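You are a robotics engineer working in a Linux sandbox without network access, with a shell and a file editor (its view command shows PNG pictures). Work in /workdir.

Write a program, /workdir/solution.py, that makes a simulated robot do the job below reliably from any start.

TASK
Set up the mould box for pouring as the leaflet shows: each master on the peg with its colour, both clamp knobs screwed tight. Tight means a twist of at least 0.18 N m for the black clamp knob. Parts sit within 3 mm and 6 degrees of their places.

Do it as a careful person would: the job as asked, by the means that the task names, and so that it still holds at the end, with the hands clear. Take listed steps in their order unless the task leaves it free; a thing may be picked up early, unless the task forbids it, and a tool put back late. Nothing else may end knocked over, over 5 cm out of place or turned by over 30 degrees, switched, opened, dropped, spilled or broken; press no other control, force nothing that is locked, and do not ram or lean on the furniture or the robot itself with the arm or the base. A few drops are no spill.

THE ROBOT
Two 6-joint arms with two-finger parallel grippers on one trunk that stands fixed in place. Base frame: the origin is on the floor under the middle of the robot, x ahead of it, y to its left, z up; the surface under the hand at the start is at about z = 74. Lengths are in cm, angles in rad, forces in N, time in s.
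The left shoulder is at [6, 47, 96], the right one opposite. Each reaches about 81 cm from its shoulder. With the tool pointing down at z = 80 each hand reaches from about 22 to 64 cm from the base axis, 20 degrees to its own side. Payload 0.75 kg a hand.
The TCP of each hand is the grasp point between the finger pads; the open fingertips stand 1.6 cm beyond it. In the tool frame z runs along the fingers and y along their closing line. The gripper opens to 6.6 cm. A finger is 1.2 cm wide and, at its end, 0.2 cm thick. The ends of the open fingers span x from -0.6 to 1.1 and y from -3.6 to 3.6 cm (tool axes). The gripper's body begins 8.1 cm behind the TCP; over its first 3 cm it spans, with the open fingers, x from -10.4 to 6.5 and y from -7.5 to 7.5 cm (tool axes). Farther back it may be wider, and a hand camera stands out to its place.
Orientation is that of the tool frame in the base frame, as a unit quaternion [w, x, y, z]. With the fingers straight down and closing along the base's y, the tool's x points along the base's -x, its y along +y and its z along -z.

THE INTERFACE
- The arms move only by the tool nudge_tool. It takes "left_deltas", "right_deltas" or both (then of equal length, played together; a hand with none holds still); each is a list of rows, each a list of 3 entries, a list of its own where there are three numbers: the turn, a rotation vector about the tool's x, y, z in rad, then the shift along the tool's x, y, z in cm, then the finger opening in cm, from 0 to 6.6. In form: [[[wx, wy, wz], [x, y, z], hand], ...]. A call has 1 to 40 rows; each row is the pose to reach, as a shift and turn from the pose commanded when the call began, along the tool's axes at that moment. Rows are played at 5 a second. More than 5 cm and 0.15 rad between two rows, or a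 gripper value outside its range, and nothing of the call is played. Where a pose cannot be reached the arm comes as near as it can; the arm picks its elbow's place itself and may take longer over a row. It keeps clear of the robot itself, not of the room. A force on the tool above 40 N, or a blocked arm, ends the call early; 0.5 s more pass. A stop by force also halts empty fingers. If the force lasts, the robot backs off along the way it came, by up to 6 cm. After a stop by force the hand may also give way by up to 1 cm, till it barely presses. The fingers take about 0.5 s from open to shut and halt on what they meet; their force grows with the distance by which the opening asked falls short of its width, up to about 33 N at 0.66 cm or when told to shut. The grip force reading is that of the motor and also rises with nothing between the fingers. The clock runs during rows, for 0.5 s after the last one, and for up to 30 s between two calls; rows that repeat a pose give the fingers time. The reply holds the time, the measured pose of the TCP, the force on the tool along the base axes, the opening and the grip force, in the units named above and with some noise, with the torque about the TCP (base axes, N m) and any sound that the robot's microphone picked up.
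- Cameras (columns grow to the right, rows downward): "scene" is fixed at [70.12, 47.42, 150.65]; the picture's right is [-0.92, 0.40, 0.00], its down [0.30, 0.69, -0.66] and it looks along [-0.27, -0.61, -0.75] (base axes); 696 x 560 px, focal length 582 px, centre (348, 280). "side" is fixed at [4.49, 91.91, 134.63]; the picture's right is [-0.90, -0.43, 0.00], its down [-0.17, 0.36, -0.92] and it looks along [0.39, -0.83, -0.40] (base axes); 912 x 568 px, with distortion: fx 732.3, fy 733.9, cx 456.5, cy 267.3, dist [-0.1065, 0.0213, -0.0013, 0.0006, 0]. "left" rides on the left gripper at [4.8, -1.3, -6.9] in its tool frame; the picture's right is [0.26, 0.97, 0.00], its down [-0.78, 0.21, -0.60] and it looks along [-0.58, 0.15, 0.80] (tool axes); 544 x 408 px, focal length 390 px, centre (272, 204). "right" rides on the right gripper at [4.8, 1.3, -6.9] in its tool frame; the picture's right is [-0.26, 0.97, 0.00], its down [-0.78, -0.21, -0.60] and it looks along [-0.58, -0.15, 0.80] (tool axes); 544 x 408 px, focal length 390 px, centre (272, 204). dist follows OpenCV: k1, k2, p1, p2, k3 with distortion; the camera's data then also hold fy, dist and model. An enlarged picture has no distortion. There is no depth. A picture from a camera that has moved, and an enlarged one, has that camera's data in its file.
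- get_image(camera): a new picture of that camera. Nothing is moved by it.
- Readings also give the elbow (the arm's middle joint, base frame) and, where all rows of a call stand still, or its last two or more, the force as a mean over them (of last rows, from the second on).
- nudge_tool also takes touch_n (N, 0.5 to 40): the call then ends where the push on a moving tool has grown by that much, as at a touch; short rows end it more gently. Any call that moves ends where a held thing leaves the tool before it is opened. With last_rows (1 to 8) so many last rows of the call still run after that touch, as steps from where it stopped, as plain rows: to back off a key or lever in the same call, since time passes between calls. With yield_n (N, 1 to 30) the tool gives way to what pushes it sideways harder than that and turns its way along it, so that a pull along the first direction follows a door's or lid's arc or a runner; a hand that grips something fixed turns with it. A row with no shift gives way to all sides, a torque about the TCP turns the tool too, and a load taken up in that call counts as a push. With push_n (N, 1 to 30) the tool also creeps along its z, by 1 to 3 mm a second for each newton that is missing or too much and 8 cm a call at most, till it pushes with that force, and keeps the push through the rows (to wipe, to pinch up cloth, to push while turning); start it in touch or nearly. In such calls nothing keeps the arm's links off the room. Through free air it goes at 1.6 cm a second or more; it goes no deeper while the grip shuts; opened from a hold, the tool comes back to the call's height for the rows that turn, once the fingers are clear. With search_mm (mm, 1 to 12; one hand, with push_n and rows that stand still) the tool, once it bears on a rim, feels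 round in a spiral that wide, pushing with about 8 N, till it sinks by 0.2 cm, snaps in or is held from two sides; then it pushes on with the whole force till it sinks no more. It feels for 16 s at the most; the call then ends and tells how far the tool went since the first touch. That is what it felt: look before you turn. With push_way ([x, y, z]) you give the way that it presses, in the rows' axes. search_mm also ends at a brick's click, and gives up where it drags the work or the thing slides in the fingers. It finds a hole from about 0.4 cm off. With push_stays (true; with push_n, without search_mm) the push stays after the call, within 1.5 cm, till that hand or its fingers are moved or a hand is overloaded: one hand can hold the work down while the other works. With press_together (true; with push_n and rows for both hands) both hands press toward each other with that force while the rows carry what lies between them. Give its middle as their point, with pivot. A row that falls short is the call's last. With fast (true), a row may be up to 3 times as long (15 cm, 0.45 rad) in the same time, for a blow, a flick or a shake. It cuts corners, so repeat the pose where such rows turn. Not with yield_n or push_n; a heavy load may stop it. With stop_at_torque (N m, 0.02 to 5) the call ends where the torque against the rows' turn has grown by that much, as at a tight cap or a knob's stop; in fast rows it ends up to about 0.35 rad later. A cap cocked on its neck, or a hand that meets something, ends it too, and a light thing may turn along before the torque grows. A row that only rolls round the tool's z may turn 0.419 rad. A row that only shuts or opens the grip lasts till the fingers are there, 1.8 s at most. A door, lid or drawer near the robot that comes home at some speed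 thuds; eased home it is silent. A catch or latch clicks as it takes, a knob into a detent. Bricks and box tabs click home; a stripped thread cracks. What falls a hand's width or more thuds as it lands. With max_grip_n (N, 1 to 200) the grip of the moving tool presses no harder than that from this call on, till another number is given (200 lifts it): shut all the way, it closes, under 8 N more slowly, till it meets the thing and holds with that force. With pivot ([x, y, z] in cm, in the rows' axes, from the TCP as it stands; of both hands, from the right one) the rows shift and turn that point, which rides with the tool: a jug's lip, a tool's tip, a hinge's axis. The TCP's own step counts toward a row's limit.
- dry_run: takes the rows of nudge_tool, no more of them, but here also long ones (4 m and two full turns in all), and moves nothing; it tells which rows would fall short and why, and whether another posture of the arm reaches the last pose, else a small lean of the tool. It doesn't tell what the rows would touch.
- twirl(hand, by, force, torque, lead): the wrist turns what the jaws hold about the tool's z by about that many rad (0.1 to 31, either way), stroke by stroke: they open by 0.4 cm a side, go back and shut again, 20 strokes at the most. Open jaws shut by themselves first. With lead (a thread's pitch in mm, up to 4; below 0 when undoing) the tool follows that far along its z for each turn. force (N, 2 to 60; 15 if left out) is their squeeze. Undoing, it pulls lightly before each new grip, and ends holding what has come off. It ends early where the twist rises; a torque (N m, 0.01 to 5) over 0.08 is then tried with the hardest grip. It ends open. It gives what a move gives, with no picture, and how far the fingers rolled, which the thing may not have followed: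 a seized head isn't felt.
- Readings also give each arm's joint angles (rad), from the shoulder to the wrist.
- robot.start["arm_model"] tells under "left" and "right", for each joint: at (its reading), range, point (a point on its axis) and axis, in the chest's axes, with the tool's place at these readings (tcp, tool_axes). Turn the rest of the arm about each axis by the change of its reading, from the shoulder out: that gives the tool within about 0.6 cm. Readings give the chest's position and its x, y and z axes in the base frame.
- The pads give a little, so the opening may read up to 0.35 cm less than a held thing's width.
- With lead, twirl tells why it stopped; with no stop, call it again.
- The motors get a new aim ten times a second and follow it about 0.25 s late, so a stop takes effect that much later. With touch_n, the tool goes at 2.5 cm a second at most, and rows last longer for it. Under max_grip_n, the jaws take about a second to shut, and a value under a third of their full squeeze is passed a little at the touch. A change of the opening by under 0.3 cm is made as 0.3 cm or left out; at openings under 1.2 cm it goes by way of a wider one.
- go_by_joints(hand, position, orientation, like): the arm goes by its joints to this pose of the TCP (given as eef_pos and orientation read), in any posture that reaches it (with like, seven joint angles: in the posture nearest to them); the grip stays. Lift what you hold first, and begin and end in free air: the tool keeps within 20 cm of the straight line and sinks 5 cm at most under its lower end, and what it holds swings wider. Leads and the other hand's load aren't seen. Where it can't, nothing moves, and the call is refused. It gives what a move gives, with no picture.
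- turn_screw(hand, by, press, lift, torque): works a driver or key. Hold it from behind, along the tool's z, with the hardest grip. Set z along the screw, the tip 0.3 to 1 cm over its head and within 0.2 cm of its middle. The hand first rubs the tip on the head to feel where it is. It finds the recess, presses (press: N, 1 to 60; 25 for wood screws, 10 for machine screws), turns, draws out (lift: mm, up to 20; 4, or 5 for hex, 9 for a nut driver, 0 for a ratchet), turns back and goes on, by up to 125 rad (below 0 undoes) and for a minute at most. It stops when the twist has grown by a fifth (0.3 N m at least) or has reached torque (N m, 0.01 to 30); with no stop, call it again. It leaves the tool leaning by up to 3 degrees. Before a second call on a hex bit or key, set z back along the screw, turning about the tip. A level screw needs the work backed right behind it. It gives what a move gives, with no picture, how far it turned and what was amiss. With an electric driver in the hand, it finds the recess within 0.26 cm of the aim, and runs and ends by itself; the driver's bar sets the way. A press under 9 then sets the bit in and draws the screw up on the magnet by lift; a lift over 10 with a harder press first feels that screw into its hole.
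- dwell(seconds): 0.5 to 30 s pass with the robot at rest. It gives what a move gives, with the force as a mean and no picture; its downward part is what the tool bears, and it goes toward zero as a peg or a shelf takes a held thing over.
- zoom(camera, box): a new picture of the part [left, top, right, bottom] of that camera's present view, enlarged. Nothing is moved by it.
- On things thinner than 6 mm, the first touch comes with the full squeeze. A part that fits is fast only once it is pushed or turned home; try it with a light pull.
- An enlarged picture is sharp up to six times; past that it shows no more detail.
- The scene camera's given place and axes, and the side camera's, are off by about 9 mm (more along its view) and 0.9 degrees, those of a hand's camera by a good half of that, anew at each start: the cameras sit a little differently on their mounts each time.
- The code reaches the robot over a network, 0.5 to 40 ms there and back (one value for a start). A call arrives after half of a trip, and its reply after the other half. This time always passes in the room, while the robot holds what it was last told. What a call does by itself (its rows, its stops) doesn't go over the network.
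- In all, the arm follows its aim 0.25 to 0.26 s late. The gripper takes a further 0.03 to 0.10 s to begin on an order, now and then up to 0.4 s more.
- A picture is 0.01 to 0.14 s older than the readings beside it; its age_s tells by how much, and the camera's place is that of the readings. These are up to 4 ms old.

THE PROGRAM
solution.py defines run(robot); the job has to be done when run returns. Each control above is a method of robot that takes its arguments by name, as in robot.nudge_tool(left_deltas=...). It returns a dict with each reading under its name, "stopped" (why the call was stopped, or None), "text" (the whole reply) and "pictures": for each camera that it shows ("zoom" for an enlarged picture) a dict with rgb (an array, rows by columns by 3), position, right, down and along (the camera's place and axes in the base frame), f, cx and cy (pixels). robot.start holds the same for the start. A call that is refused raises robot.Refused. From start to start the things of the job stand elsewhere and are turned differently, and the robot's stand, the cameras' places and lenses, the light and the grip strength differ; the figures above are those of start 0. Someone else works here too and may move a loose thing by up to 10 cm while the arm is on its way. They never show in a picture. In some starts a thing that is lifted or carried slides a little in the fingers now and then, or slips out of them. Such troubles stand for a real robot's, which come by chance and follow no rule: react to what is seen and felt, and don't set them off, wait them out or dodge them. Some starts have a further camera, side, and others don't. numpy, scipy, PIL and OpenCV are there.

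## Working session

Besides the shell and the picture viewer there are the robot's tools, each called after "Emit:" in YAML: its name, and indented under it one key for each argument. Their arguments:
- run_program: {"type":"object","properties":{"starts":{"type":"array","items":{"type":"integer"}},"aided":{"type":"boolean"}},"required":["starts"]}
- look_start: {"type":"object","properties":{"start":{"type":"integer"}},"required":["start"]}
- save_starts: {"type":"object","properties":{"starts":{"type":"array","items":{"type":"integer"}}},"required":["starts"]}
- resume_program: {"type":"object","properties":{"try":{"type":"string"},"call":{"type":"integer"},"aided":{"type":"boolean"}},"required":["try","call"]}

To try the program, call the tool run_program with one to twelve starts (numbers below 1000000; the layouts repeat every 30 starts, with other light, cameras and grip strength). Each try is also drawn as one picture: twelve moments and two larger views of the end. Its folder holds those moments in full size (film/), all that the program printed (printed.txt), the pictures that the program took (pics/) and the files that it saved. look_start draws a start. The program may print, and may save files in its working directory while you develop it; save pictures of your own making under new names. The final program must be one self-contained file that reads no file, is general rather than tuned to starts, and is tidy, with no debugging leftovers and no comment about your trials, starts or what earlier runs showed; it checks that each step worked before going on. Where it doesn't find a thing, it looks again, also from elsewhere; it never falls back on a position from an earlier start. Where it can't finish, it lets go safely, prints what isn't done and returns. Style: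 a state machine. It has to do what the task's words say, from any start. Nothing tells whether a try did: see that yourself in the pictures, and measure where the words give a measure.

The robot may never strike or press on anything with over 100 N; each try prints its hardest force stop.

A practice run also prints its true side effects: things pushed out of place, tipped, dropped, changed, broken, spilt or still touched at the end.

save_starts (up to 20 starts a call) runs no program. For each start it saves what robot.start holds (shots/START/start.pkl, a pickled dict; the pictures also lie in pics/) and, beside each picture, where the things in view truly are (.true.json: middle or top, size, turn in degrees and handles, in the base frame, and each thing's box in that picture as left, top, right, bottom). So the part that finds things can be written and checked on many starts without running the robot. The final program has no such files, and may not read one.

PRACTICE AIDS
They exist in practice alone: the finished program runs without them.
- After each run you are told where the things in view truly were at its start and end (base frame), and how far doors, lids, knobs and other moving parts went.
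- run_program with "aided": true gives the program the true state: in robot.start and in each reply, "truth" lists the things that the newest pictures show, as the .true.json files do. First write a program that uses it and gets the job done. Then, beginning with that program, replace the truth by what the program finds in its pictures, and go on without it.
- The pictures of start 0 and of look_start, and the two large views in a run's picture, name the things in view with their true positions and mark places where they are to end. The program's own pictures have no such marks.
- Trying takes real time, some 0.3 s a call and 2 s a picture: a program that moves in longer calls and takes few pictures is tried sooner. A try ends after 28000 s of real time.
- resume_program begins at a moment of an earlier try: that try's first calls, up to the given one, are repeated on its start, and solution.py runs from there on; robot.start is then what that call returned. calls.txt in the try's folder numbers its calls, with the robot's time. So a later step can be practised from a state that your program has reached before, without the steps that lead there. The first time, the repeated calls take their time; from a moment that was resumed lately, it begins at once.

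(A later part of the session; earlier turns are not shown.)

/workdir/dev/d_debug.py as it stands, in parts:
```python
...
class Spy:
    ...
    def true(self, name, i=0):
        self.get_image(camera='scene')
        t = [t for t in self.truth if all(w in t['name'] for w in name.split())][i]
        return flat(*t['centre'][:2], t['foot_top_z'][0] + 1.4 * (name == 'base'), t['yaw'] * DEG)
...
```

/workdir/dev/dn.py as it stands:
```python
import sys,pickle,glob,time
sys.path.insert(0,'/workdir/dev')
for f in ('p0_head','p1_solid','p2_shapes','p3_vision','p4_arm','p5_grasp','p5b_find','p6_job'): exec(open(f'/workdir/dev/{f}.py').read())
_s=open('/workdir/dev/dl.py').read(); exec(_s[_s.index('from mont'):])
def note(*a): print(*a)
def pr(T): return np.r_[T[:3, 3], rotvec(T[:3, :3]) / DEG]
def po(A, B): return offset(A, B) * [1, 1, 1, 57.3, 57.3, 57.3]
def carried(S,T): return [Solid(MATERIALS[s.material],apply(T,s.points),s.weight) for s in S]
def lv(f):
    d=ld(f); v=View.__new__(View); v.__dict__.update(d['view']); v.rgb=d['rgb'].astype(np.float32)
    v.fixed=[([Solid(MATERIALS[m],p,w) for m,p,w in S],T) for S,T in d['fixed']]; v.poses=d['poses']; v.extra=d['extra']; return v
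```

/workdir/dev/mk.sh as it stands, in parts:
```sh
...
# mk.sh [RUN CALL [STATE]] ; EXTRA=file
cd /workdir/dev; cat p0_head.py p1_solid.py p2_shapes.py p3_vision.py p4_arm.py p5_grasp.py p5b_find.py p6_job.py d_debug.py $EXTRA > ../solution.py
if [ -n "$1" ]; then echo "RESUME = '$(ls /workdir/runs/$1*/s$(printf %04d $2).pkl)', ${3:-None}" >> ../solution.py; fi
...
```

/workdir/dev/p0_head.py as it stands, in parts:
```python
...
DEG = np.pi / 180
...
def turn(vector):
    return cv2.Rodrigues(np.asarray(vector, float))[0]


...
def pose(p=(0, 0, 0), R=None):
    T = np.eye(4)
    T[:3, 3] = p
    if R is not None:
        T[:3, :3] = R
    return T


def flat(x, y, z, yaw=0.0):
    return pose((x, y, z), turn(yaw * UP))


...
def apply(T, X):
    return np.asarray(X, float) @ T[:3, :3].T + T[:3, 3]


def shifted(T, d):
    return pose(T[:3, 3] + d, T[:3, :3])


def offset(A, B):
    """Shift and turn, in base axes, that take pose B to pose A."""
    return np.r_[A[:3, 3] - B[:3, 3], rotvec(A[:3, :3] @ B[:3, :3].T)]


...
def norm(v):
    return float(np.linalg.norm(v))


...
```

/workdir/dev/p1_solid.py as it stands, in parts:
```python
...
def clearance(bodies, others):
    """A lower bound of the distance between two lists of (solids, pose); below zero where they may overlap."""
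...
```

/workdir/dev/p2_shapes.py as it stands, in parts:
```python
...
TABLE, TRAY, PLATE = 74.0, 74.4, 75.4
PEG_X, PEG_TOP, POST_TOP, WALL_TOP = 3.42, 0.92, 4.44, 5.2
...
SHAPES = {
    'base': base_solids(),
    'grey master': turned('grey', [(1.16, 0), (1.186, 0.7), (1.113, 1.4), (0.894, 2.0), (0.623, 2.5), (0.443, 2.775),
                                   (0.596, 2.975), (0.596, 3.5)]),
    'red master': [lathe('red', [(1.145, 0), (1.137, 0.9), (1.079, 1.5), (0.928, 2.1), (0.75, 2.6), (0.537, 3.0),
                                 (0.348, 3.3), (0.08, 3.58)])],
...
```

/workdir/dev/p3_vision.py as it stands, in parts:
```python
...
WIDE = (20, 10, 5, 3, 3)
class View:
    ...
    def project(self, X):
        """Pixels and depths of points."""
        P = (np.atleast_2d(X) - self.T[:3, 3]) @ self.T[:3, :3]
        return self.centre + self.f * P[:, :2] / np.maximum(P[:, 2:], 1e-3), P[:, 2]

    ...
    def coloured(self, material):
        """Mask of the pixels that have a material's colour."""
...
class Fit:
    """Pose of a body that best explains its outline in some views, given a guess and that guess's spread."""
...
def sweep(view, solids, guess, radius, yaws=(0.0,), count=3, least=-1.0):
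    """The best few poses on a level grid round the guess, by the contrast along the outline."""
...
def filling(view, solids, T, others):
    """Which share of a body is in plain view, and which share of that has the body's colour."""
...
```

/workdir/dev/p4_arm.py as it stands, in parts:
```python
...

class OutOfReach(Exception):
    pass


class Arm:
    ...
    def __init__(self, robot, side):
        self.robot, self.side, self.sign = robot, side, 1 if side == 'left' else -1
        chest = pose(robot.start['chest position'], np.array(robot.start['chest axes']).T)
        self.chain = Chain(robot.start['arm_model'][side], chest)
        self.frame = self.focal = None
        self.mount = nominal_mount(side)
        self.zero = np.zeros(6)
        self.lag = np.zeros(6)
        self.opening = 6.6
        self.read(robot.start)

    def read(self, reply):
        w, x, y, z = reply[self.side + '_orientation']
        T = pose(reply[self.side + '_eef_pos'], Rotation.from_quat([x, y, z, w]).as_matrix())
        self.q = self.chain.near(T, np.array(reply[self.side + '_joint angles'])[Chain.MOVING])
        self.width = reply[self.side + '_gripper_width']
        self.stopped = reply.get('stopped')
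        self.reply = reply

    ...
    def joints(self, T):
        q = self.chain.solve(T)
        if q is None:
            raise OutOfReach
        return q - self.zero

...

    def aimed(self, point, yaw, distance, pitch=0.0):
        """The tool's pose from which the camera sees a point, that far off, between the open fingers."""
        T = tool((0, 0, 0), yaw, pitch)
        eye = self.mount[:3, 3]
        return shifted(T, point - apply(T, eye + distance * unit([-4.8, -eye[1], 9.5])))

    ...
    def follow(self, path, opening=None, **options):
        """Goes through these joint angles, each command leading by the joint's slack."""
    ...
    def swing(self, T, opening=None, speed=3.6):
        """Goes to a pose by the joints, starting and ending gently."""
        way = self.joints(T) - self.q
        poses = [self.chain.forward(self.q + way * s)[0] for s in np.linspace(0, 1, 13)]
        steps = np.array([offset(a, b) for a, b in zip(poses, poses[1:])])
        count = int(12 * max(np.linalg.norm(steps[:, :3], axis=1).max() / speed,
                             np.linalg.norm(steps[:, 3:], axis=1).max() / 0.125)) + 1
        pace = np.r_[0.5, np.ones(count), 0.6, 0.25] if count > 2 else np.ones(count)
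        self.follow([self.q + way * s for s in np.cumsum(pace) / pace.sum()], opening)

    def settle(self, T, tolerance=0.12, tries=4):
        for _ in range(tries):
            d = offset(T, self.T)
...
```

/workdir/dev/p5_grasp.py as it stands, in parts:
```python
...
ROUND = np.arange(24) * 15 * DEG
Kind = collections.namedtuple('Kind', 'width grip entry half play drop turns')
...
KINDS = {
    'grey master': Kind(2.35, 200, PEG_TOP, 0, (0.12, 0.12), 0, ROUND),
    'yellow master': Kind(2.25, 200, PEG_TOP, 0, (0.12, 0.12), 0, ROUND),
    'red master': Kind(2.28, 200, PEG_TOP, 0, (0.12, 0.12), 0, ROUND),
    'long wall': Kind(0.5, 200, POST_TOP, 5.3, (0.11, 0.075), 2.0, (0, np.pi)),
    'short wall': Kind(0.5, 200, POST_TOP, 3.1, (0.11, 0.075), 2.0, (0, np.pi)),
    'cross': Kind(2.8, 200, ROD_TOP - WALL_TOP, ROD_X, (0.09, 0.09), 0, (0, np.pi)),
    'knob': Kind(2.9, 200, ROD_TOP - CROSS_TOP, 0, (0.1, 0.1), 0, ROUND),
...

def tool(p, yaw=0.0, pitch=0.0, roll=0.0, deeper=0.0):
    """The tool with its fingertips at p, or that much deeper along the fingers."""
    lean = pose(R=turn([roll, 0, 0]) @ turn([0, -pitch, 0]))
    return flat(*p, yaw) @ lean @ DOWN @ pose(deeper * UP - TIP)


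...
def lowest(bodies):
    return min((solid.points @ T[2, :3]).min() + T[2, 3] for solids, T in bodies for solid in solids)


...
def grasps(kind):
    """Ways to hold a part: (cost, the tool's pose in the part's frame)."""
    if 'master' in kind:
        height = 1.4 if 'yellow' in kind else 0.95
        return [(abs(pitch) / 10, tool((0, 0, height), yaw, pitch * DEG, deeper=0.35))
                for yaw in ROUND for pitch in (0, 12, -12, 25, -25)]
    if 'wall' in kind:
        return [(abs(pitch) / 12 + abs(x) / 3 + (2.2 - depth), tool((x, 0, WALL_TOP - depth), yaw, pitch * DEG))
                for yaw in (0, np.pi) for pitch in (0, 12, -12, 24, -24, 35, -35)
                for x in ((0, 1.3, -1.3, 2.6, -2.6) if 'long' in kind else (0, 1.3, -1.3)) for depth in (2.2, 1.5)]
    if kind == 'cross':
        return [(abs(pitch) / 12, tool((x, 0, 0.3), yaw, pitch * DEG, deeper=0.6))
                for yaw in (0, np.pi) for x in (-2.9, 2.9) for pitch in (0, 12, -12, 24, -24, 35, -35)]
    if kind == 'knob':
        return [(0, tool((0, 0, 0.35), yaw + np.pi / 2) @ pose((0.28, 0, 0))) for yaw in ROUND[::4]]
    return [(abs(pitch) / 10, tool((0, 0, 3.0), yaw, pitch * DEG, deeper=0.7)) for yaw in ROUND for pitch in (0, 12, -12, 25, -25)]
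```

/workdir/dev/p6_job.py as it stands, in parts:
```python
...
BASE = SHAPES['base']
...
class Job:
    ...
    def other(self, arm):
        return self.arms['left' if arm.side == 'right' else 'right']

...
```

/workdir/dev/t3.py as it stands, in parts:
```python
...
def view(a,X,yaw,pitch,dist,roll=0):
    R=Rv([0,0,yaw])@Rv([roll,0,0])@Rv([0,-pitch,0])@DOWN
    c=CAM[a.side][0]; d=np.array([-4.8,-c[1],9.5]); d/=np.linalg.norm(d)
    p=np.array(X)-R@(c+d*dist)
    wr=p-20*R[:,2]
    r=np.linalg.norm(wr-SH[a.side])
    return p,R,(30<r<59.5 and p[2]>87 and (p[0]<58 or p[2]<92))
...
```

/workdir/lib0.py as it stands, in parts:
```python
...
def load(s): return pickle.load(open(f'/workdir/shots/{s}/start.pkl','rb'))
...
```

View /workdir/start0/pics/000_scene.png

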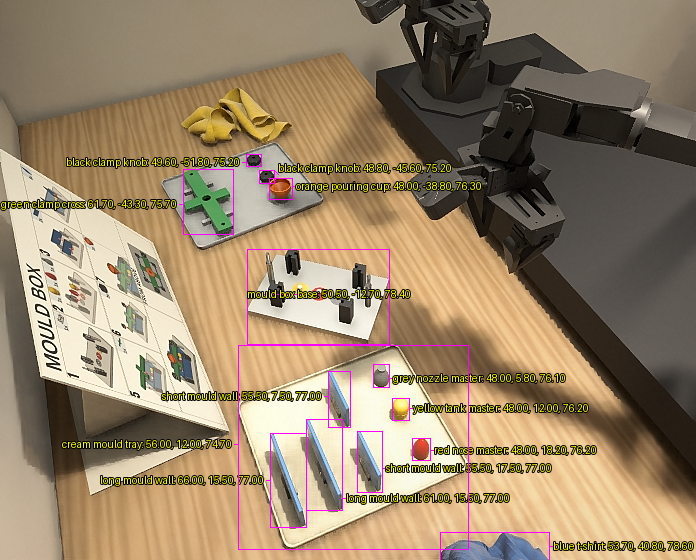

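```bash
cd /workdir; ./l 021 0 9999 "^XXX" | grep -v "trim\|base 0\.\|measure near" | cut -c1-170 | head -150; ls runs/021_start2 | grep -v "^v\|^s0" 
```

```text
 128.6 == insert call 83 cpu 1 v1
 133.9 PECK 0 [0. 0.] [-0.04 -0.1 1.4 0.01 -0.63 -0.5] -> [-0.13 0.12 0.25 0.65 -1.02 -0.72] [0.3, -2.3, 4.9]
 133.9 == seat_part call 90 cpu 1 v4
 134.9 home [-0.11 -0.02 0.22 0.19 -0.22 -0.21]
 137.7 == check call 93 cpu 1 v4
 137.7 CHECK grey master [-0.06 0. 0.08 1.15 1.48 -0.06] true [0.02 -0.02 0. 0. 0. -90.]
 137.7 == next_step call 96 cpu 2 v7
 137.7 == find_part call 96 cpu 2 v7
 137.7 == pick call 97 cpu 2 v7
 137.7 plan yellow master left tip [0. 0. 1.05] way [0. 0. -1.] lean [0. 0. 0.] 55.033
 137.7 watch [9, 16, 0, 34, 1, 28, 13, 21, 8, 17, 12, 19]
 145.0 see yellow master 0.844 45 [0.35 0.2 -0.09 -0.1 0.03 -0.]
 146.2 see yellow master 0.872 78 [-0.18 -0.01 0.35 0.11 0.26 0.]
 148.7 at grasp [-0.25 -0.01 0.14 0.1 0.07 0.06]
 149.7 width 2.15
 151.9 width 2.15
 151.9 in hand 0.817 60 [-0.02 0.01 0.04 0.23 -0.24 -0.]
 151.9 == carry call 109 cpu 3 v9
 151.9 seat [3.42 0. 0. 0. 0. 120.] 0.0
 157.3 == insert call 112 cpu 3 v9
 165.5 PECK 0 [0. 0.] [0.1 0.04 1.25 0.24 -0.9 -0.62] -> [-0.17 -0.08 0.4 0.53 -0.04 -1.01] [0.9, -3.1, 3.3]
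 165.5 == seat_part call 123 cpu 4 v12
 166.2 home [-0.12 -0.04 0.1 0.13 0.04 -0.51]
 168.5 == check call 126 cpu 4 v12
 168.5 CHECK yellow master [0.07 0.06 0.14 0.82 -0.9 0.07] true [0.02 0.07 0. -0. -0. -94.]
 168.5 == next_step call 129 cpu 4 v15
 168.5 == find_part call 129 cpu 4 v15
 168.5 == pick call 130 cpu 5 v15
 168.5 plan red master left tip [0. 0. 0.6] way [0. 0. -1.] lean [0. 0. 0.] 51.284
 168.5 watch [1, 13, 5, 14, 8, 11, 4, 9, 10, 17, 0, 29]
 177.0 see red master 0.977 44 [0.19 0.27 0.14 0.17 0.12 0.]
 178.3 see red master 0.806 62 [-0.02 0. 0.12 0.07 0.06 -0.]
 181.7 at grasp [0.03 0.01 0.06 -0.01 -0.1 -0.09]
 182.7 width 2.18
 184.9 width 2.18
 184.9 in hand 0.794 63 [-0.15 0.09 0.07 -0.12 0.09 0.]
 184.9 == carry call 143 cpu 5 v17
 184.9 seat [0. 0. 0. 0. 0. 180.] 0.0
 189.9 == insert call 146 cpu 6 v17
 194.6 PECK 0 [0. 0.] [0.08 -0.15 1.44 -0.39 -0.08 -0.02] -> [-0.15 0.09 0.29 0.41 0.48 -0.08] [-0.7, 1.6, 3.6]
 194.6 == seat_part call 151 cpu 7 v20
 195.3 home [-0.08 0. 0.27 0.03 0.18 0.05]
 197.6 == check call 154 cpu 7 v20
 197.6 CHECK red master [-0.03 -0.03 0.22 -0.08 0.83 -0.] true [0. 0. 0. 0. 0. -90.]
 197.6 == next_step call 157 cpu 9 v23
 197.6 == find_part call 157 cpu 9 v23
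 197.6 == pick call 158 cpu 9 v23
 197.6 plan long wall left tip [-1.3 0. 3.] way [0.41 -0. -0.91] lean [0. 0. 0.] 58.919
 197.6 watch [189, 203, 195, 207, 176, 181, 151, 159, 124, 146]
 208.8 see long wall 0.776 85 [0.14 0.23 0.04 -0.04 -0.42 -0.13]
 210.0 see long wall 0.613 142 [0.02 0.12 0.01 0.01 -0.12 -0.05]
 213.4 at grasp [-0.07 0.03 -0.72 0.27 0.2 -0.17]
 214.4 width 0.39
 216.8 width 0.39
 216.8 in hand 0.943 122 [-0.01 0.06 0.07 0.13 0.02 0.32]
 216.8 == carry call 171 cpu 10 v25
 216.8 seat [0. 3.83 0. 0. 0. 180.] 0.0
 228.8 == insert call 175 cpu 10 v25
 236.6 PECK 0 [0. 0.] [0.06 -0.19 5.16 -0.87 -0.15 -0.25] -> [-0.2 0.12 3.44 0.51 0.56 -0.33] [-1.0, 1.1, 2.1]
 236.6 SEEN [0.02 0.08 3.45 -0.01 -4.02 0.11] depth [1.36 0.61] true [-0.15 0.05 2.9 0. 0. 0.]
 236.6 == seat_part call 189 cpu 11 v31
 238.9 home [-0.02 0.08 0.27 0.01 -0.26 0.19]
 241.5 == check call 192 cpu 11 v31
 241.5 CHECK long wall [-0.02 0.11 0.02 1.07 -0.09 0.06] true [-0.05 0.06 0. 0. 0. 0.]
 241.5 == next_step call 195 cpu 12 v34
 241.5 == find_part call 195 cpu 12 v34
 241.5 == pick call 196 cpu 12 v34
 241.5 plan long wall left tip [0. 0. 3.] way [0.41 -0. -0.91] lean [16. -0. -0.] 58.926
 241.5 watch [162, 167, 164, 173, 160, 204, 152, 161, 146, 147, 129, 126]
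 253.2 see long wall 1.0 104 [0.28 0.36 -0.1 -0.03 -0.6 0.19]
 254.4 see long wall 0.806 170 [0.02 0.14 0.06 0.1 0.14 -0.37]
 257.6 at grasp [-0. -0.21 0.09 -0.01 -0.06 0.11]
 259.7 width 0.59
 262.9 width 0.39
 262.9 in hand 0.991 114 [-0.09 0.12 0.05 0.08 0.5 0.3]
 262.9 == carry call 210 cpu 12 v36
 262.9 seat [0. -3.83 0. 0. 0. 0.] 0.0
 269.0 == insert call 213 cpu 13 v36
 275.8 PECK 0 [0. 0.] [-0.19 0.21 5.38 -0.04 0.18 -0.3] -> [0.13 -0.1 3.88 -1.19 -1.01 -0.31] [-0.5, 0.4, 2.2]
 275.8 SEEN [0.05 -0.12 3.78 -1.32 -1.35 -0.28] depth [0.79 0.53] true [-0.03 -0.03 3.6 0. 0. 0.]
 275.8 == seat_part call 225 cpu 14 v42
 278.4 home [0.02 0. 0.36 -0.51 -0.38 -0.34]
 280.9 == check call 228 cpu 14 v42
 280.9 CHECK long wall [0.01 0.03 0.02 -0.05 -0.65 0.25] true [-0.05 0.06 0. 0. 0. 0.]
 280.9 == next_step call 231 cpu 14 v45
 280.9 == find_part call 231 cpu 14 v45
 280.9 == pick call 232 cpu 14 v45
 280.9 plan short wall left tip [-1.3 0. 3.7] way [0.41 0. -0.91] lean [0. 0. 0.] 58.308
 280.9 watch [61, 61, 67, 82, 84, 97, 75, 66, 98, 98, 104, 105]
 290.3 see short wall 0.781 64 [0.41 0.12 -0.02 -0.03 -0.55 1.04]
 291.6 see short wall 0.815 119 [0.03 0.1 0.17 -0.14 -0.57 -0.4]
 293.3 at grasp [-0.09 0.03 0.09 0.06 0.04 0.15]
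 294.2 width 0.39
 296.5 width 0.39
 296.5 in hand 0.765 98 [0.01 -0.13 -0.02 -0.05 -0.17 0.25]
 296.5 == carry call 244 cpu 16 v47
 296.5 seat [6.04 0. 0. 0. 0. 90.] 0.5
 301.6 == insert call 247 cpu 16 v47
 305.2 PECK 0 [0. 0.] [0.1 0.1 5.03 0.53 -0.23 0.13] -> [-0.07 -0.14 3.89 -0.14 0.62 0.19] [1.0, -1.6, 2.2]
 305.2 SEEN [0.01 -0. 3.86 0.52 0.33 0.23] depth [0.56 0.6] true [-0.06 0.04 3.8 0. 0. 1.]
 305.2 == seat_part call 255 cpu 17 v53
 307.7 home [0.27 -0.04 1.1 0.51 -0.6 -0.38]
 310.0 == check call 258 cpu 18 v53
 310.0 CHECK short wall [0.09 0.39 0.08 4.78 -0.16 -0.02] true [0.04 0.06 0. 0. 0. 0.]
 310.0 == next_step call 261 cpu 18 v56
 310.0 == find_part call 261 cpu 18 v56
 310.0 == pick call 262 cpu 18 v56
 310.0 plan short wall left tip [-1.3 0. 3.] way [0. 0. -1.] lean [0. 0. 0.] 57.697
 310.0 watch [90, 85, 80, 67, 81, 77, 55, 69, 67, 90]
 319.9 see short wall 0.767 86 [0.29 0.38 -0.08 0.02 -0.51 -0.01]
 321.1 see short wall 0.645 124 [0.02 -0.12 -0.18 -0.15 -0.18 -0.2]
 323.3 at grasp [-0.07 0.14 -0.09 0.11 0.5 0.13]
 324.3 width 0.39
 326.6 width 0.39
 326.6 in hand 0.928 83 [0.04 -0.05 0.22 0.21 0.05 -0.18]
 326.6 == carry call 273 cpu 20 v58
 326.6 seat [-6.04 0. 0. 0. 0. 90.] 2.0
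 331.2 == insert call 276 cpu 20 v58
 340.0 PECK 0 [0. 0.] [0.13 0.15 5.14 0.45 -0.92 -0.24] -> [-0.16 -0.02 3.56 -0.37 -0.11 -0.03] [-0.5, -1.1, 2.9]
 340.0 SEEN [-0.13 0.05 3.49 -0.59 0.22 0.28] depth [0.93 0.96] true [-0.16 0.02 3.3 0. 0. 0.]
 340.0 == seat_part call 289 cpu 24 v64
 343.1 home [-0.08 -0.01 1.88 -0.04 0.37 0.15]
 345.4 == check call 292 cpu 24 v64
 345.4 CHECK short wall [0. -0.02 -0.01 -0.62 -0.13 0.4] true [-0.04 -0.06 0. 0. 0. 0.]
 345.4 == next_step call 295 cpu 24 v67
 345.4 == find_part call 295 cpu 24 v67
 345.4 == pick call 296 cpu 24 v67
 345.4 plan cross right tip [-2.9 0. -0.3] way [0. 0. -1.] lean [0. 0. 0.] 55.448
 348.9 watch [254, 238, 254, 231, 251, 252, 244, 263, 262, 244, 247, 230]
 355.8 see cross 0.989 180 [0.25 -0.44 0.15 0.02 -0.17 -0.24]
 357.0 see cross 0.998 458 [-0.01 0.02 0.04 -0.35 -0.3 0.07]
 358.8 at grasp [0.12 0.08 -0.07 0.03 -0.1 -0.3]
 359.7 width 2.74
 362.0 width 2.74
 362.0 in hand 1.0 386 [-0.02 0.05 -0.06 0.09 0.09 -0.63]
 362.0 == carry call 309 cpu 25 v69
 362.0 seat [0. 0. 5.2 0. 0. 180.] 0.0
 368.2 == insert call 312 cpu 25 v69
 373.9 PECK 0 [0. 0.] [0.06 0.16 2.88 0.57 -0.27 0.14] -> [0.05 -0.08 1.83 -0.26 0.01 -0.08] [1.4, 2.8, 2.1]
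 373.9 SEEN [-0.12 -0.1 1.59 0.9 5.76 -0.4] depth [-0.24 1.46] true [-0.1 -0.02 0.4 0. 0. 0.]
 380.2 PECK 1 [-0. 0.] [0.01 0.1 2.56 0.18 -0.25 0.08] -> [-0.11 -0.03 1.55 -0.47 -0.06 -0.75] [-1.6, -1.2, 0.0]
 380.2 SEEN [-0.17 -0.14 1.49 0.2 0.85 -0.48] depth [0.58 0.83] true [-0.1 -0.02 1.1 0. 0. 0.]
 380.2 == seat_part call 329 cpu 31 v78
 384.0 home [-0.02 0.1 0.3 0.06 -0.09 -0.4]
 386.2 == check call 332 cpu 31 v78
 386.2 CHECK cross [-0.02 0.19 0.15 0.78 -0.03 0.07] true [0. 0. -0. 0. 0. 0.]
 386.2 == next_step call 335 cpu 32 v81
 386.2 == find_part call 335 cpu 32 v81
 386.2 == pick call 336 cpu 32 v81
 386.2 plan knob right tip [0.17 -0.1 0.35] way [0. 0. -1.] lean [0. 0. 0.] 42.205
calls.txt
film
film.png
lags.pkl
log.txt
pics
printed.txt
solution.py
```

```bash
cd /workdir; grep -h "STOPPED\|TEXT" runs/02*/log.txt | sed 's/^ *[0-9.]* //' | cut -c1-260 | sed 's/[0-9.]\+/N/g' | sort | uniq -c | sort -rn | head -12; for r in 022_start2 023_start2 023_start31 023_start36; do echo $r; ./l $r | sed -n '/plan cross/,/CHECK cross/p' | grep "in hand\|measure\|SEEN\|width\|CHECK" | cut -c1-170 | head -12; done
```

```text
     70 TEXT stops so far: N, the hardest at N N
      3 TEXT left hand out of reach, approached as far as the arm can: row N (row N: the arm would meet the other arm; short by N cm and N rad)
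      2 TEXT strokes: N
      2 TEXT stopped in row N (right hand): the held thing left the tool; the commanded pose is now the measured one
      2 TEXT fingers rolled: N
      2 STOPPED nudge_tool stopped in row N (right hand): the held thing left the tool; the commanded pose is now the measured one
      1 TEXT stopped: the grip shut on nothing
      1 TEXT stopped in row N (right hand): the force on the tool passed its limit at N N (the readings are from after the stop); the commanded pose is now the measured one
      1 TEXT right hand out of reach, approached as far as the arm can: row N (row N: the arm would meet the other arm; short by N cm and N rad)
      1 TEXT left hand out of reach, approached as far as the arm can: row N (row N: the arm would meet the robot's body; short by N cm and N rad)
      1 STOPPED twirl the grip shut on nothing
      1 STOPPED nudge_tool stopped in row N (right hand): the force on the tool passed its limit at N N (the readings are from after the stop); the commanded pose is now the measured one
022_start2
023_start2
 483.7 width 2.74
 486.0 width 2.74
 486.0 in hand 1.0 403 [-0.02 0.09 -0.08 0.14 -0.12 -0.31]
 492.3 measure near base 0.532 135 [-0.09 0.11 0.05 -0.03 0.02 -0.05] cross 0.766 629 [-0.14 -0.09 -0.06 1.1 0.43 -0.53]
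 498.8 measure near base 0.577 100 [0.02 0.07 0.06 0.14 -0.03 -0.03] cross 0.72 633 [-0.14 -0.08 -0.4 1.58 9.67 -0.09]
 498.8 SEEN [-0.05 -0.1 1.45 -0.21 9.09 0.24] depth [-0.58 2.09] true [0.02 -0.1 -0.3 0. 0. 1.]
 507.8 measure near base 0.612 88 [-0.02 0.08 -0.09 0.3 -0.11 -0.02] cross 0.71 545 [-0.13 -0.04 -0.46 2.82 9.6 0.04]
 507.8 SEEN [0.01 -0.07 1.53 -0.41 9.56 0.27] depth [-0.74 2.07] true [0.02 -0.1 -0.3 0. 0. 1.]
 513.5 measure near base 0.619 131 [-0.11 0.1 -0.03 0.23 -0.06 0.01] cross 0.691 460 [-0.11 -0.03 -0.36 2.04 10.05 0.37]
 513.5 SEEN [0.1 -0.07 1.51 -0.21 9.47 0.25] depth [-0.7 2.08] true [0. 0. -0.2 0. 0. 0.]
 525.9 measure near base 0.706 125 [-0.07 0.15 0.07 0.33 -0.03 0.12] cross 0.745 444 [-0.05 -0.03 -0.15 0.43 3.98 0.03]
 525.9 SEEN [-0.06 0.25 2.51 -0.3 2.08 0.34] depth [-0.62 -0.] true [-0.07 0.29 2.1 0. 0. 1.]
023_start31
023_start36
```

```bash
cd /workdir; python3 - <<'E'
import json,glob
import numpy as np
for n in range(30):
    seen={}
    for f in glob.glob(f'/workdir/shots/{n}/pics/*.true.json'):
        d=json.load(open(f)); d=d if isinstance(d,list) else d['things']
        for t in d: seen[t['name'],tuple(t['centre'])]=t
    print(n,' '.join(f"{t['name'].split()[-1]}({t['centre'][0]:.0f},{t['centre'][1]:.0f},{t['yaw']:.0f})" for t in sorted(seen.values(),key=lambda t:t['name']) if t['name'].split()[-1] in('cross','base','cup')), end=' | ' if n%2==0 else '\n')
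E
```

```text
0 cross(62,-43,-83) base(50,-13,-41) cup(48,-39,-83) | 1 cross(61,-35,-83) base(51,-9,-84) cup(48,-30,-82)
2 cross(61,-43,-89) base(49,-14,-166) cup(48,-37,-89) | 3 cross(61,-29,-96) base(56,-2,27) cup(49,-22,-96)
4 cross(61,-33,-93) base(51,-3,-95) cup(48,-26,-92) | 5 cross(62,-23,-87) base(55,2,141) cup(49,-18,-87)
6 cross(63,-42,-90) base(49,-12,145) cup(50,-36,-90) | 7 cross(63,-29,-89) base(54,-4,-77) cup(50,-23,-89)
8 cross(62,-32,-92) base(50,-3,46) cup(49,-26,-92) | 9 cross(62,-36,-82) base(51,-10,12) cup(48,-32,-82)
10 cross(63,-41,-88) base(50,-15,-56) cup(50,-35,-88) | 11 cross(62,-25,-84) base(57,2,20) cup(48,-20,-84)
12 cross(61,-30,-87) base(55,-3,136) cup(48,-25,-87) | 13 cross(63,-27,-91) base(49,-4,160) cup(50,-21,-91)
14 cross(62,-32,-87) base(52,-8,-164) cup(48,-26,-87) | 15 cross(62,-29,-84) base(56,-4,124) cup(48,-25,-84)
16 cross(61,-37,-90) base(52,-8,-41) cup(48,-31,-90) | 17 cross(61,-31,-83) base(51,-6,-79) cup(48,-27,-83)
18 cross(62,-39,-96) base(52,-14,172) cup(49,-31,-96) | 19 cross(62,-21,-95) base(57,5,79) cup(49,-14,-95)
20 cross(61,-31,-99) base(53,1,-69) cup(49,-23,-99) | 21 cross(62,-29,-91) base(57,-5,-94) cup(49,-23,-91)
22 cross(62,-29,-91) base(56,2,-146) cup(50,-23,-91) | 23 cross(62,-32,-95) base(49,-7,-175) cup(50,-25,-95)
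24 cross(62,-30,-94) base(55,-4,23) cup(50,-23,-94) | 25 cross(62,-30,-99) base(52,-5,177) cup(50,-22,-99)
26 cross(61,-19,-89) base(49,7,104) cup(48,-13,-89) | 27 cross(62,-28,-89) base(54,-8,174) cup(48,-23,-89)
28 cross(61,-30,-87) base(51,-4,-54) cup(48,-24,-87) | 29 cross(62,-31,-94) base(52,-3,-107) cup(50,-24,-94)
```

```bash
cd /workdir; for r in 021 022_start2 023_start2; do echo $r; ./l $r | sed -n '/plan knob/,$p' | grep -v "trim\|base 0\|stops so" | cut -c1-190 | head -32; done; tail -3 runs/021*/printed.txt
```

```text
021
 386.2 plan knob right tip [0.17 -0.1 0.35] way [0. 0. -1.] lean [0. 0. 0.] 42.205
 386.2 watch [35, 34, 44, 31, 34, 25, 26]
 391.7 see knob 0.956 45 [0.23 -0.43 0.06 -0.01 -0.03 -0.05]
 393.0 see knob 0.78 91 [0. 0.05 -0.05 -0.07 0.04 -0.04]
 395.3 at grasp [0.14 -0.02 0.14 0.06 -0.35 -0.34]
 396.2 width 2.79
 398.5 width 2.79
 398.5 in hand 0.866 82 [0.05 0.09 -0.07 0.3 0.17 0.]
 398.5 == carry call 346 cpu 33 v83
 398.5 seat [8.45 0. 6. 0. 0. 120.] 0.0
 405.1 == insert call 349 cpu 33 v83
 412.8 PECK 0 [0. 0.] [-0.02 -0.01 1.63 -0.26 -0.29 -0.25] -> [-0.05 -0.04 0.83 -0.52 -0.62 -0.24] [1.0, -0.8, 2.7]
 412.8 == seat_part call 358 cpu 35 v86
 413.7 home [-0.09 0.02 0.49 0.05 0.19 -0.21]
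 417.2 == check call 361 cpu 35 v86
 417.2 CHECK knob [0.03 -0.03 0.53 -1.93 -1.93 0.06] true [-0.02 0.03 0.6 0. 0. 0.]
 417.2 == next_step call 364 cpu 37 v89
 417.2 == find_part call 364 cpu 37 v89
 417.2 == pick call 365 cpu 37 v89
 417.2 plan knob right tip [-0. -0.2 0.35] way [0. 0. -1.] lean [0. 0. 0.] 42.358
 417.2 watch [19, 19, 23, 30, 21, 34, 35]
 424.3 see knob 0.708 72 [0.1 -0.39 -0. 0.03 0.15 -1.03]
 425.7 see knob 0.624 101 [0.06 0.02 -0.15 0.01 0.11 0.84]
 428.5 at grasp [0.03 0.03 -0.07 0.07 -0.19 -0.2]
 429.4 width 2.79
 431.7 width 2.79
 431.7 in hand 0.759 87 [0.09 -0.01 0.01 0.1 -0.09 -0.]
 431.7 == carry call 375 cpu 38 v91
 431.7 seat [-8.45 0. 6. 0. 0. 180.] 0.0
 437.3 == insert call 377 cpu 38 v91
 446.9 PECK 0 [0. 0.] [0.06 0.21 2.23 0.08 -0.62 -0.1] -> [0.05 0.19 1.15 -1.18 -0.14 -0.09] [-4.1, -6.1, 9.9]
022_start2
023_start2
```

```bash
cd /workdir/dev; mkdir -p old; cp p?_*.py p5b_find.py d_debug.py old/; python3 - <<'E'
import re
def sub(f,a,b,n=1):
    s=open(f).read(); assert s.count(a)>=1,(f,a); open(f,'w').write(s.replace(a,b) if n==0 else s.replace(a,b,n))
f='p4_arm.py'
sub(f,'''class OutOfReach(Exception):
    pass
''','''class Setback(Exception):
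    """A move or a look that did not go as planned."""
''')
sub(f,"raise OutOfReach","raise Setback('a pose is out of reach')",0)
sub(f,'''    def aimed(self, point, yaw, distance, pitch=0.0):
        """The tool's pose from which the camera sees a point, that far off, between the open fingers."""
        T = tool((0, 0, 0), yaw, pitch)
        eye = self.mount[:3, 3]
''','''    def aimed(self, point, T, distance):
        """The tool, turned like T, where its camera sees a point that far off between the open fingers."""
        eye = self.mount[:3, 3]
''')
sub(f,'''                self.lag = np.zeros(6)
                return
            if not pressing:''','''                self.lag = np.zeros(6)
                raise Setback(self.stopped)
            if not pressing:''')
sub(f,'''        self.follow([self.q + way * s for s in np.cumsum(pace) / pace.sum()], opening)
''','''        self.follow([self.q + way * s for s in np.cumsum(pace) / pace.sum()], opening)
        if norm(offset(T, self.T)[:3]) > 3:
            raise Setback('the arm fell short')
''')
f='p5_grasp.py'
sub(f,"'cross': Kind(2.8,","'cross': Kind(5.0,")
sub(f,'''        return [(abs(pitch) / 12, tool((x, 0, 0.3), yaw, pitch * DEG, deeper=0.6))
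                for yaw in (0, np.pi) for x in (-2.9, 2.9) for pitch in (0, 12, -12, 24, -24, 35, -35)]
''','''        # In two opposite inner corners, so that it hangs in balance.
        return [(abs(pitch) / 8, tool((0, 0, 0.78), yaw * DEG, pitch * DEG, deeper=1.05))
                for yaw in (41.4, -41.4, 138.6, -138.6) for pitch in (0, 6, -6, 12, -12, 18, -18, 25, -25)]
''')
sub(f,"def tool(p, yaw=0.0,","def tool(p=(0, 0, 0), yaw=0.0,")
E
cat > p5b_find.py <<'E'


# ---------------------------------------------------------------- finding things

# How each part can come to rest, as its tilt in degrees.
RESTS = {'grey master': (0, 100), 'yellow master': (0, 90), 'red master': (0, 96), 'long wall': (0, 90),
         'short wall': (0, 90), 'cross': (0,), 'knob': (0, 180, 90), 'cup': (0, 180, 63)}
SPOTS = [(56, -9), (56, 9), (56, 27), (56, -27), (56, -45), (56, 45), (38, -18), (38, 18), (36, 0), (36, -38), (36, 38),
         (24, -16), (24, 16), (45, -58), (45, 58)]


def middle(kind):
    return np.array([0, 0, max(s.high[2] for s in SHAPES[kind]) / 2])


def spread_of(kind, T, shift, rise, tilt, spin):
    """Covariance of a part's pose; a round part has no spin to find, and a standing wall may lean."""
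    axis = np.outer(T[:3, 2], T[:3, 2])
    spin = spin if KINDS[kind].half or kind == 'knob' else 1e-3
    P = np.diag(np.square([shift, shift, rise, 0, 0, 0]))
    P[3:, 3:] = tilt ** 2 * (np.eye(3) - axis) + spin ** 2 * axis
    if 'wall' in kind and abs(T[2, 2]) > 0.9:
        P[3:, 3:] += 0.05 ** 2 * np.outer(T[:3, 0], T[:3, 0])
    return P


def search(view, kind, point, radius, tilts, others):
    """The best fit of a part that rests near a point, or None if none is convincing."""
    solids, fits = SHAPES[kind], []
    for tilt in tilts:
        T = pose(R=turn([tilt * DEG, 0, 0]))
        floor = TRAY + 0.9 * (kind == 'cross')
        T = shifted(T, np.r_[point[:2] - apply(T, middle(kind))[:2], floor - lowest([(solids, T)])])
        period = np.pi if KINDS[kind].half else 2 * np.pi if tilt % 180 else np.pi / 3 if kind == 'knob' else 0.1
        for start in sweep(view, solids, T, radius, np.arange(0, period - 0.01, np.pi / 18), 2, 0.3):
            fit = Fit([view], solids, start, spread_of(kind, start, 1, 0.5, 0.2 if tilt % 180 else 0.02, 0.2), others, (12, 6, 3, 3))
            plain, colour = filling(view, solids, fit.T, others)
            if fit.support > 0.5: note('  search', kind, tilt, pr(fit.T)[[0, 1, 2, 5]], fit.support, fit.count, plain, colour)  #D
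            if fit.support > 0.72 and fit.count > 14 and plain > 0.85 and colour > 0.25 and clearance([(solids, fit.T)], others) > -0.4:
                fits.append(fit)
    return max(fits, key=lambda f: f.support, default=None)


def search_base(view, solids, point, others=()):
    """The best fit of the base anywhere near a point, or None."""
    spread = [1, 1, 1, 0.03, 0.03, 0.1]
    starts = sweep(view, solids, flat(*point[:2], PLATE), 13, np.arange(24) * np.pi / 24, 4)
    best = max((Fit([view], solids, T, spread, others, WIDE) for T in starts), key=lambda f: f.support * min(f.count, 150), default=None)
    if best is None:
        return None
    # Only the pegs' colours tell one end from the other.
    ends = view.project(apply(best.T, [(x + np.cos(a), np.sin(a), 0.1) for x in (PEG_X, -PEG_X) for a in ROUND]))[0]
    x, y = np.clip(ends.round().astype(int), 0, view.size - 1).T
    yellow = view.coloured('yellow')[y, x].reshape(2, -1).mean(1)
    note('  search base', pr(best.T), best.support, best.count, yellow)  #D
    if abs(yellow[0] - yellow[1]) < 0.15:
        return None
    best = Fit([view], solids, best.T @ flat(0, 0, 0, np.pi * (yellow[1] > yellow[0])), spread, others, WIDE)
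    return best if best.support > 0.7 and best.count > 100 else None
E
cat > h4.py <<'E'
exec(open('dn.py').read())
for r in sys.argv[1:]:
  for n,p in ((1,(56,-9)),(2,(56,-27)),(6,(56,9))):
    v=lv(glob.glob(f'/workdir/runs/024_start{r}/v{n:03d}*.pkl')[0]); t0=time.time()
    t=[t for t in v.extra['all']+v.extra['truth'] if 'base' in t['name']][0]
    f=search_base(v,BASE,np.array(p))
    print(r,n,f'{time.time()-t0:.0f}s',t['centre'][:2],f and (po(f.T,flat(*t['centre'][:2],PLATE,t['yaw']*DEG)).round(1),round(f.support,2)))
E
python3 h4.py 33 34 35 37 38 39 2>&1 | cut -c1-150
```

```text
  search base [56.97 -4.01 74.86 -3.32 -1.25 26.15] 0.9930045470444211 393 [0.96 0.  ]
33 1 3s [55.7, -2.4] (array([ 1.3, -1.6, -0.5, -3. , -2. , -0.8]), 1.0)
  search base [ 67.08 -26.92  76.27  -0.18   1.33   4.9 ] 0.24591354885579372 360 [0. 0.]
33 2 3s [55.7, -2.4] None
  search base [55.2  -1.37 74.39  1.13  2.41 29.09] 0.9985639061752035 302 [0.88 0.  ]
33 6 3s [55.7, -2.4] (array([-0.5,  1. , -1. ,  0.6,  2.7,  2.1]), 1.0)
  search base [50.11 -3.   75.08  1.05  0.32 85.97] 0.9100346020761245 380 [0. 1.]
34 1 3s [50.7, -3.1] (array([-0.6,  0.1, -0.3,  0.5,  0.9,  1. ]), 1.0)
  search base [ 53.89 -30.09  74.15  -0.07  -0.07 169.48] 0.23262122753475753 395 [0. 0.]
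34 2 3s [50.7, -3.1] None
  search base [51.29 -1.53 74.45  1.91 -1.85 85.86] 0.9096654275092937 374 [0.   0.54]
34 6 3s [50.7, -3.1] (array([ 0.6,  1.6, -0.9,  2.5, -0.1,  0.9]), 1.0)
  search base [ 55.25   2.72  75.23  -1.92  -0.5  142.43] 0.9658869395711501 299 [0. 0.]
35 1 3s [54.7, 2.1] None
  search base [ 55.52 -27.95  74.72  -3.13   1.12   3.11] 0.22107023411371235 411 [0. 0.]
35 2 3s [54.7, 2.1] None
  search base [ 53.37   0.2   75.52   1.12   5.44 140.3 ] 1.0 337 [1. 0.]
35 6 3s [54.7, 2.1] (array([-1.3, -1.9,  0.1, -3.7,  2.2, -0.6]), 1.0)
  search base [ 55.44  -3.84  75.51  -3.35  -1.79 104.03] 0.9034376207029741 352 [0. 1.]
37 1 3s [54.2, -4.3] (array([ 1.2,  0.5,  0.1, -0.7, -3.3,  1. ]), 0.99)
  search base [ 69.42 -24.51  75.63  -0.54   0.83  -3.16] 0.21818862275449102 347 [0. 0.]
37 2 2s [54.2, -4.3] None
  search base [ 52.29   6.23  75.12  -2.23  -0.55 105.57] 0.3141503046716317 399 [0. 0.]
37 6 2s [54.2, -4.3] None
  search base [51.43 -5.28 74.65 -4.57  0.25 46.09] 1.0 368 [1. 0.]
38 1 2s [50.3, -3.1] (array([ 1.1, -2.2, -0.8, -4.3, -1.6,  0.1]), 1.0)
  search base [ 43.87 -29.84  74.73   0.47  -0.62 170.42] 0.2689180737961226 239 [0. 0.]
38 2 2s [50.3, -3.1] None
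  search base [56.54  4.64 74.47 -0.55  3.29 45.62] 0.40970254957507085 372 [0. 0.]
38 6 2s [50.3, -3.1] None
  search base [49.16 -9.65 75.22  2.74  3.49  9.92] 0.9834299917149959 169 [0.83 0.  ]
39 1 3s [50.8, -10.4] (array([-1.7,  0.7, -0.2,  2.5,  3.9, -2.1]), 0.98)
  search base [ 46.17 -30.17  74.68  -0.73   0.29  61.86] 0.2692560895325873 217 [0. 0.]
39 2 3s [50.8, -10.4] None
  search base [47.49 16.95 74.92  2.06  0.21 87.12] 0.556701030927835 157 [0. 0.]
39 6 2s [50.8, -10.4] None
```

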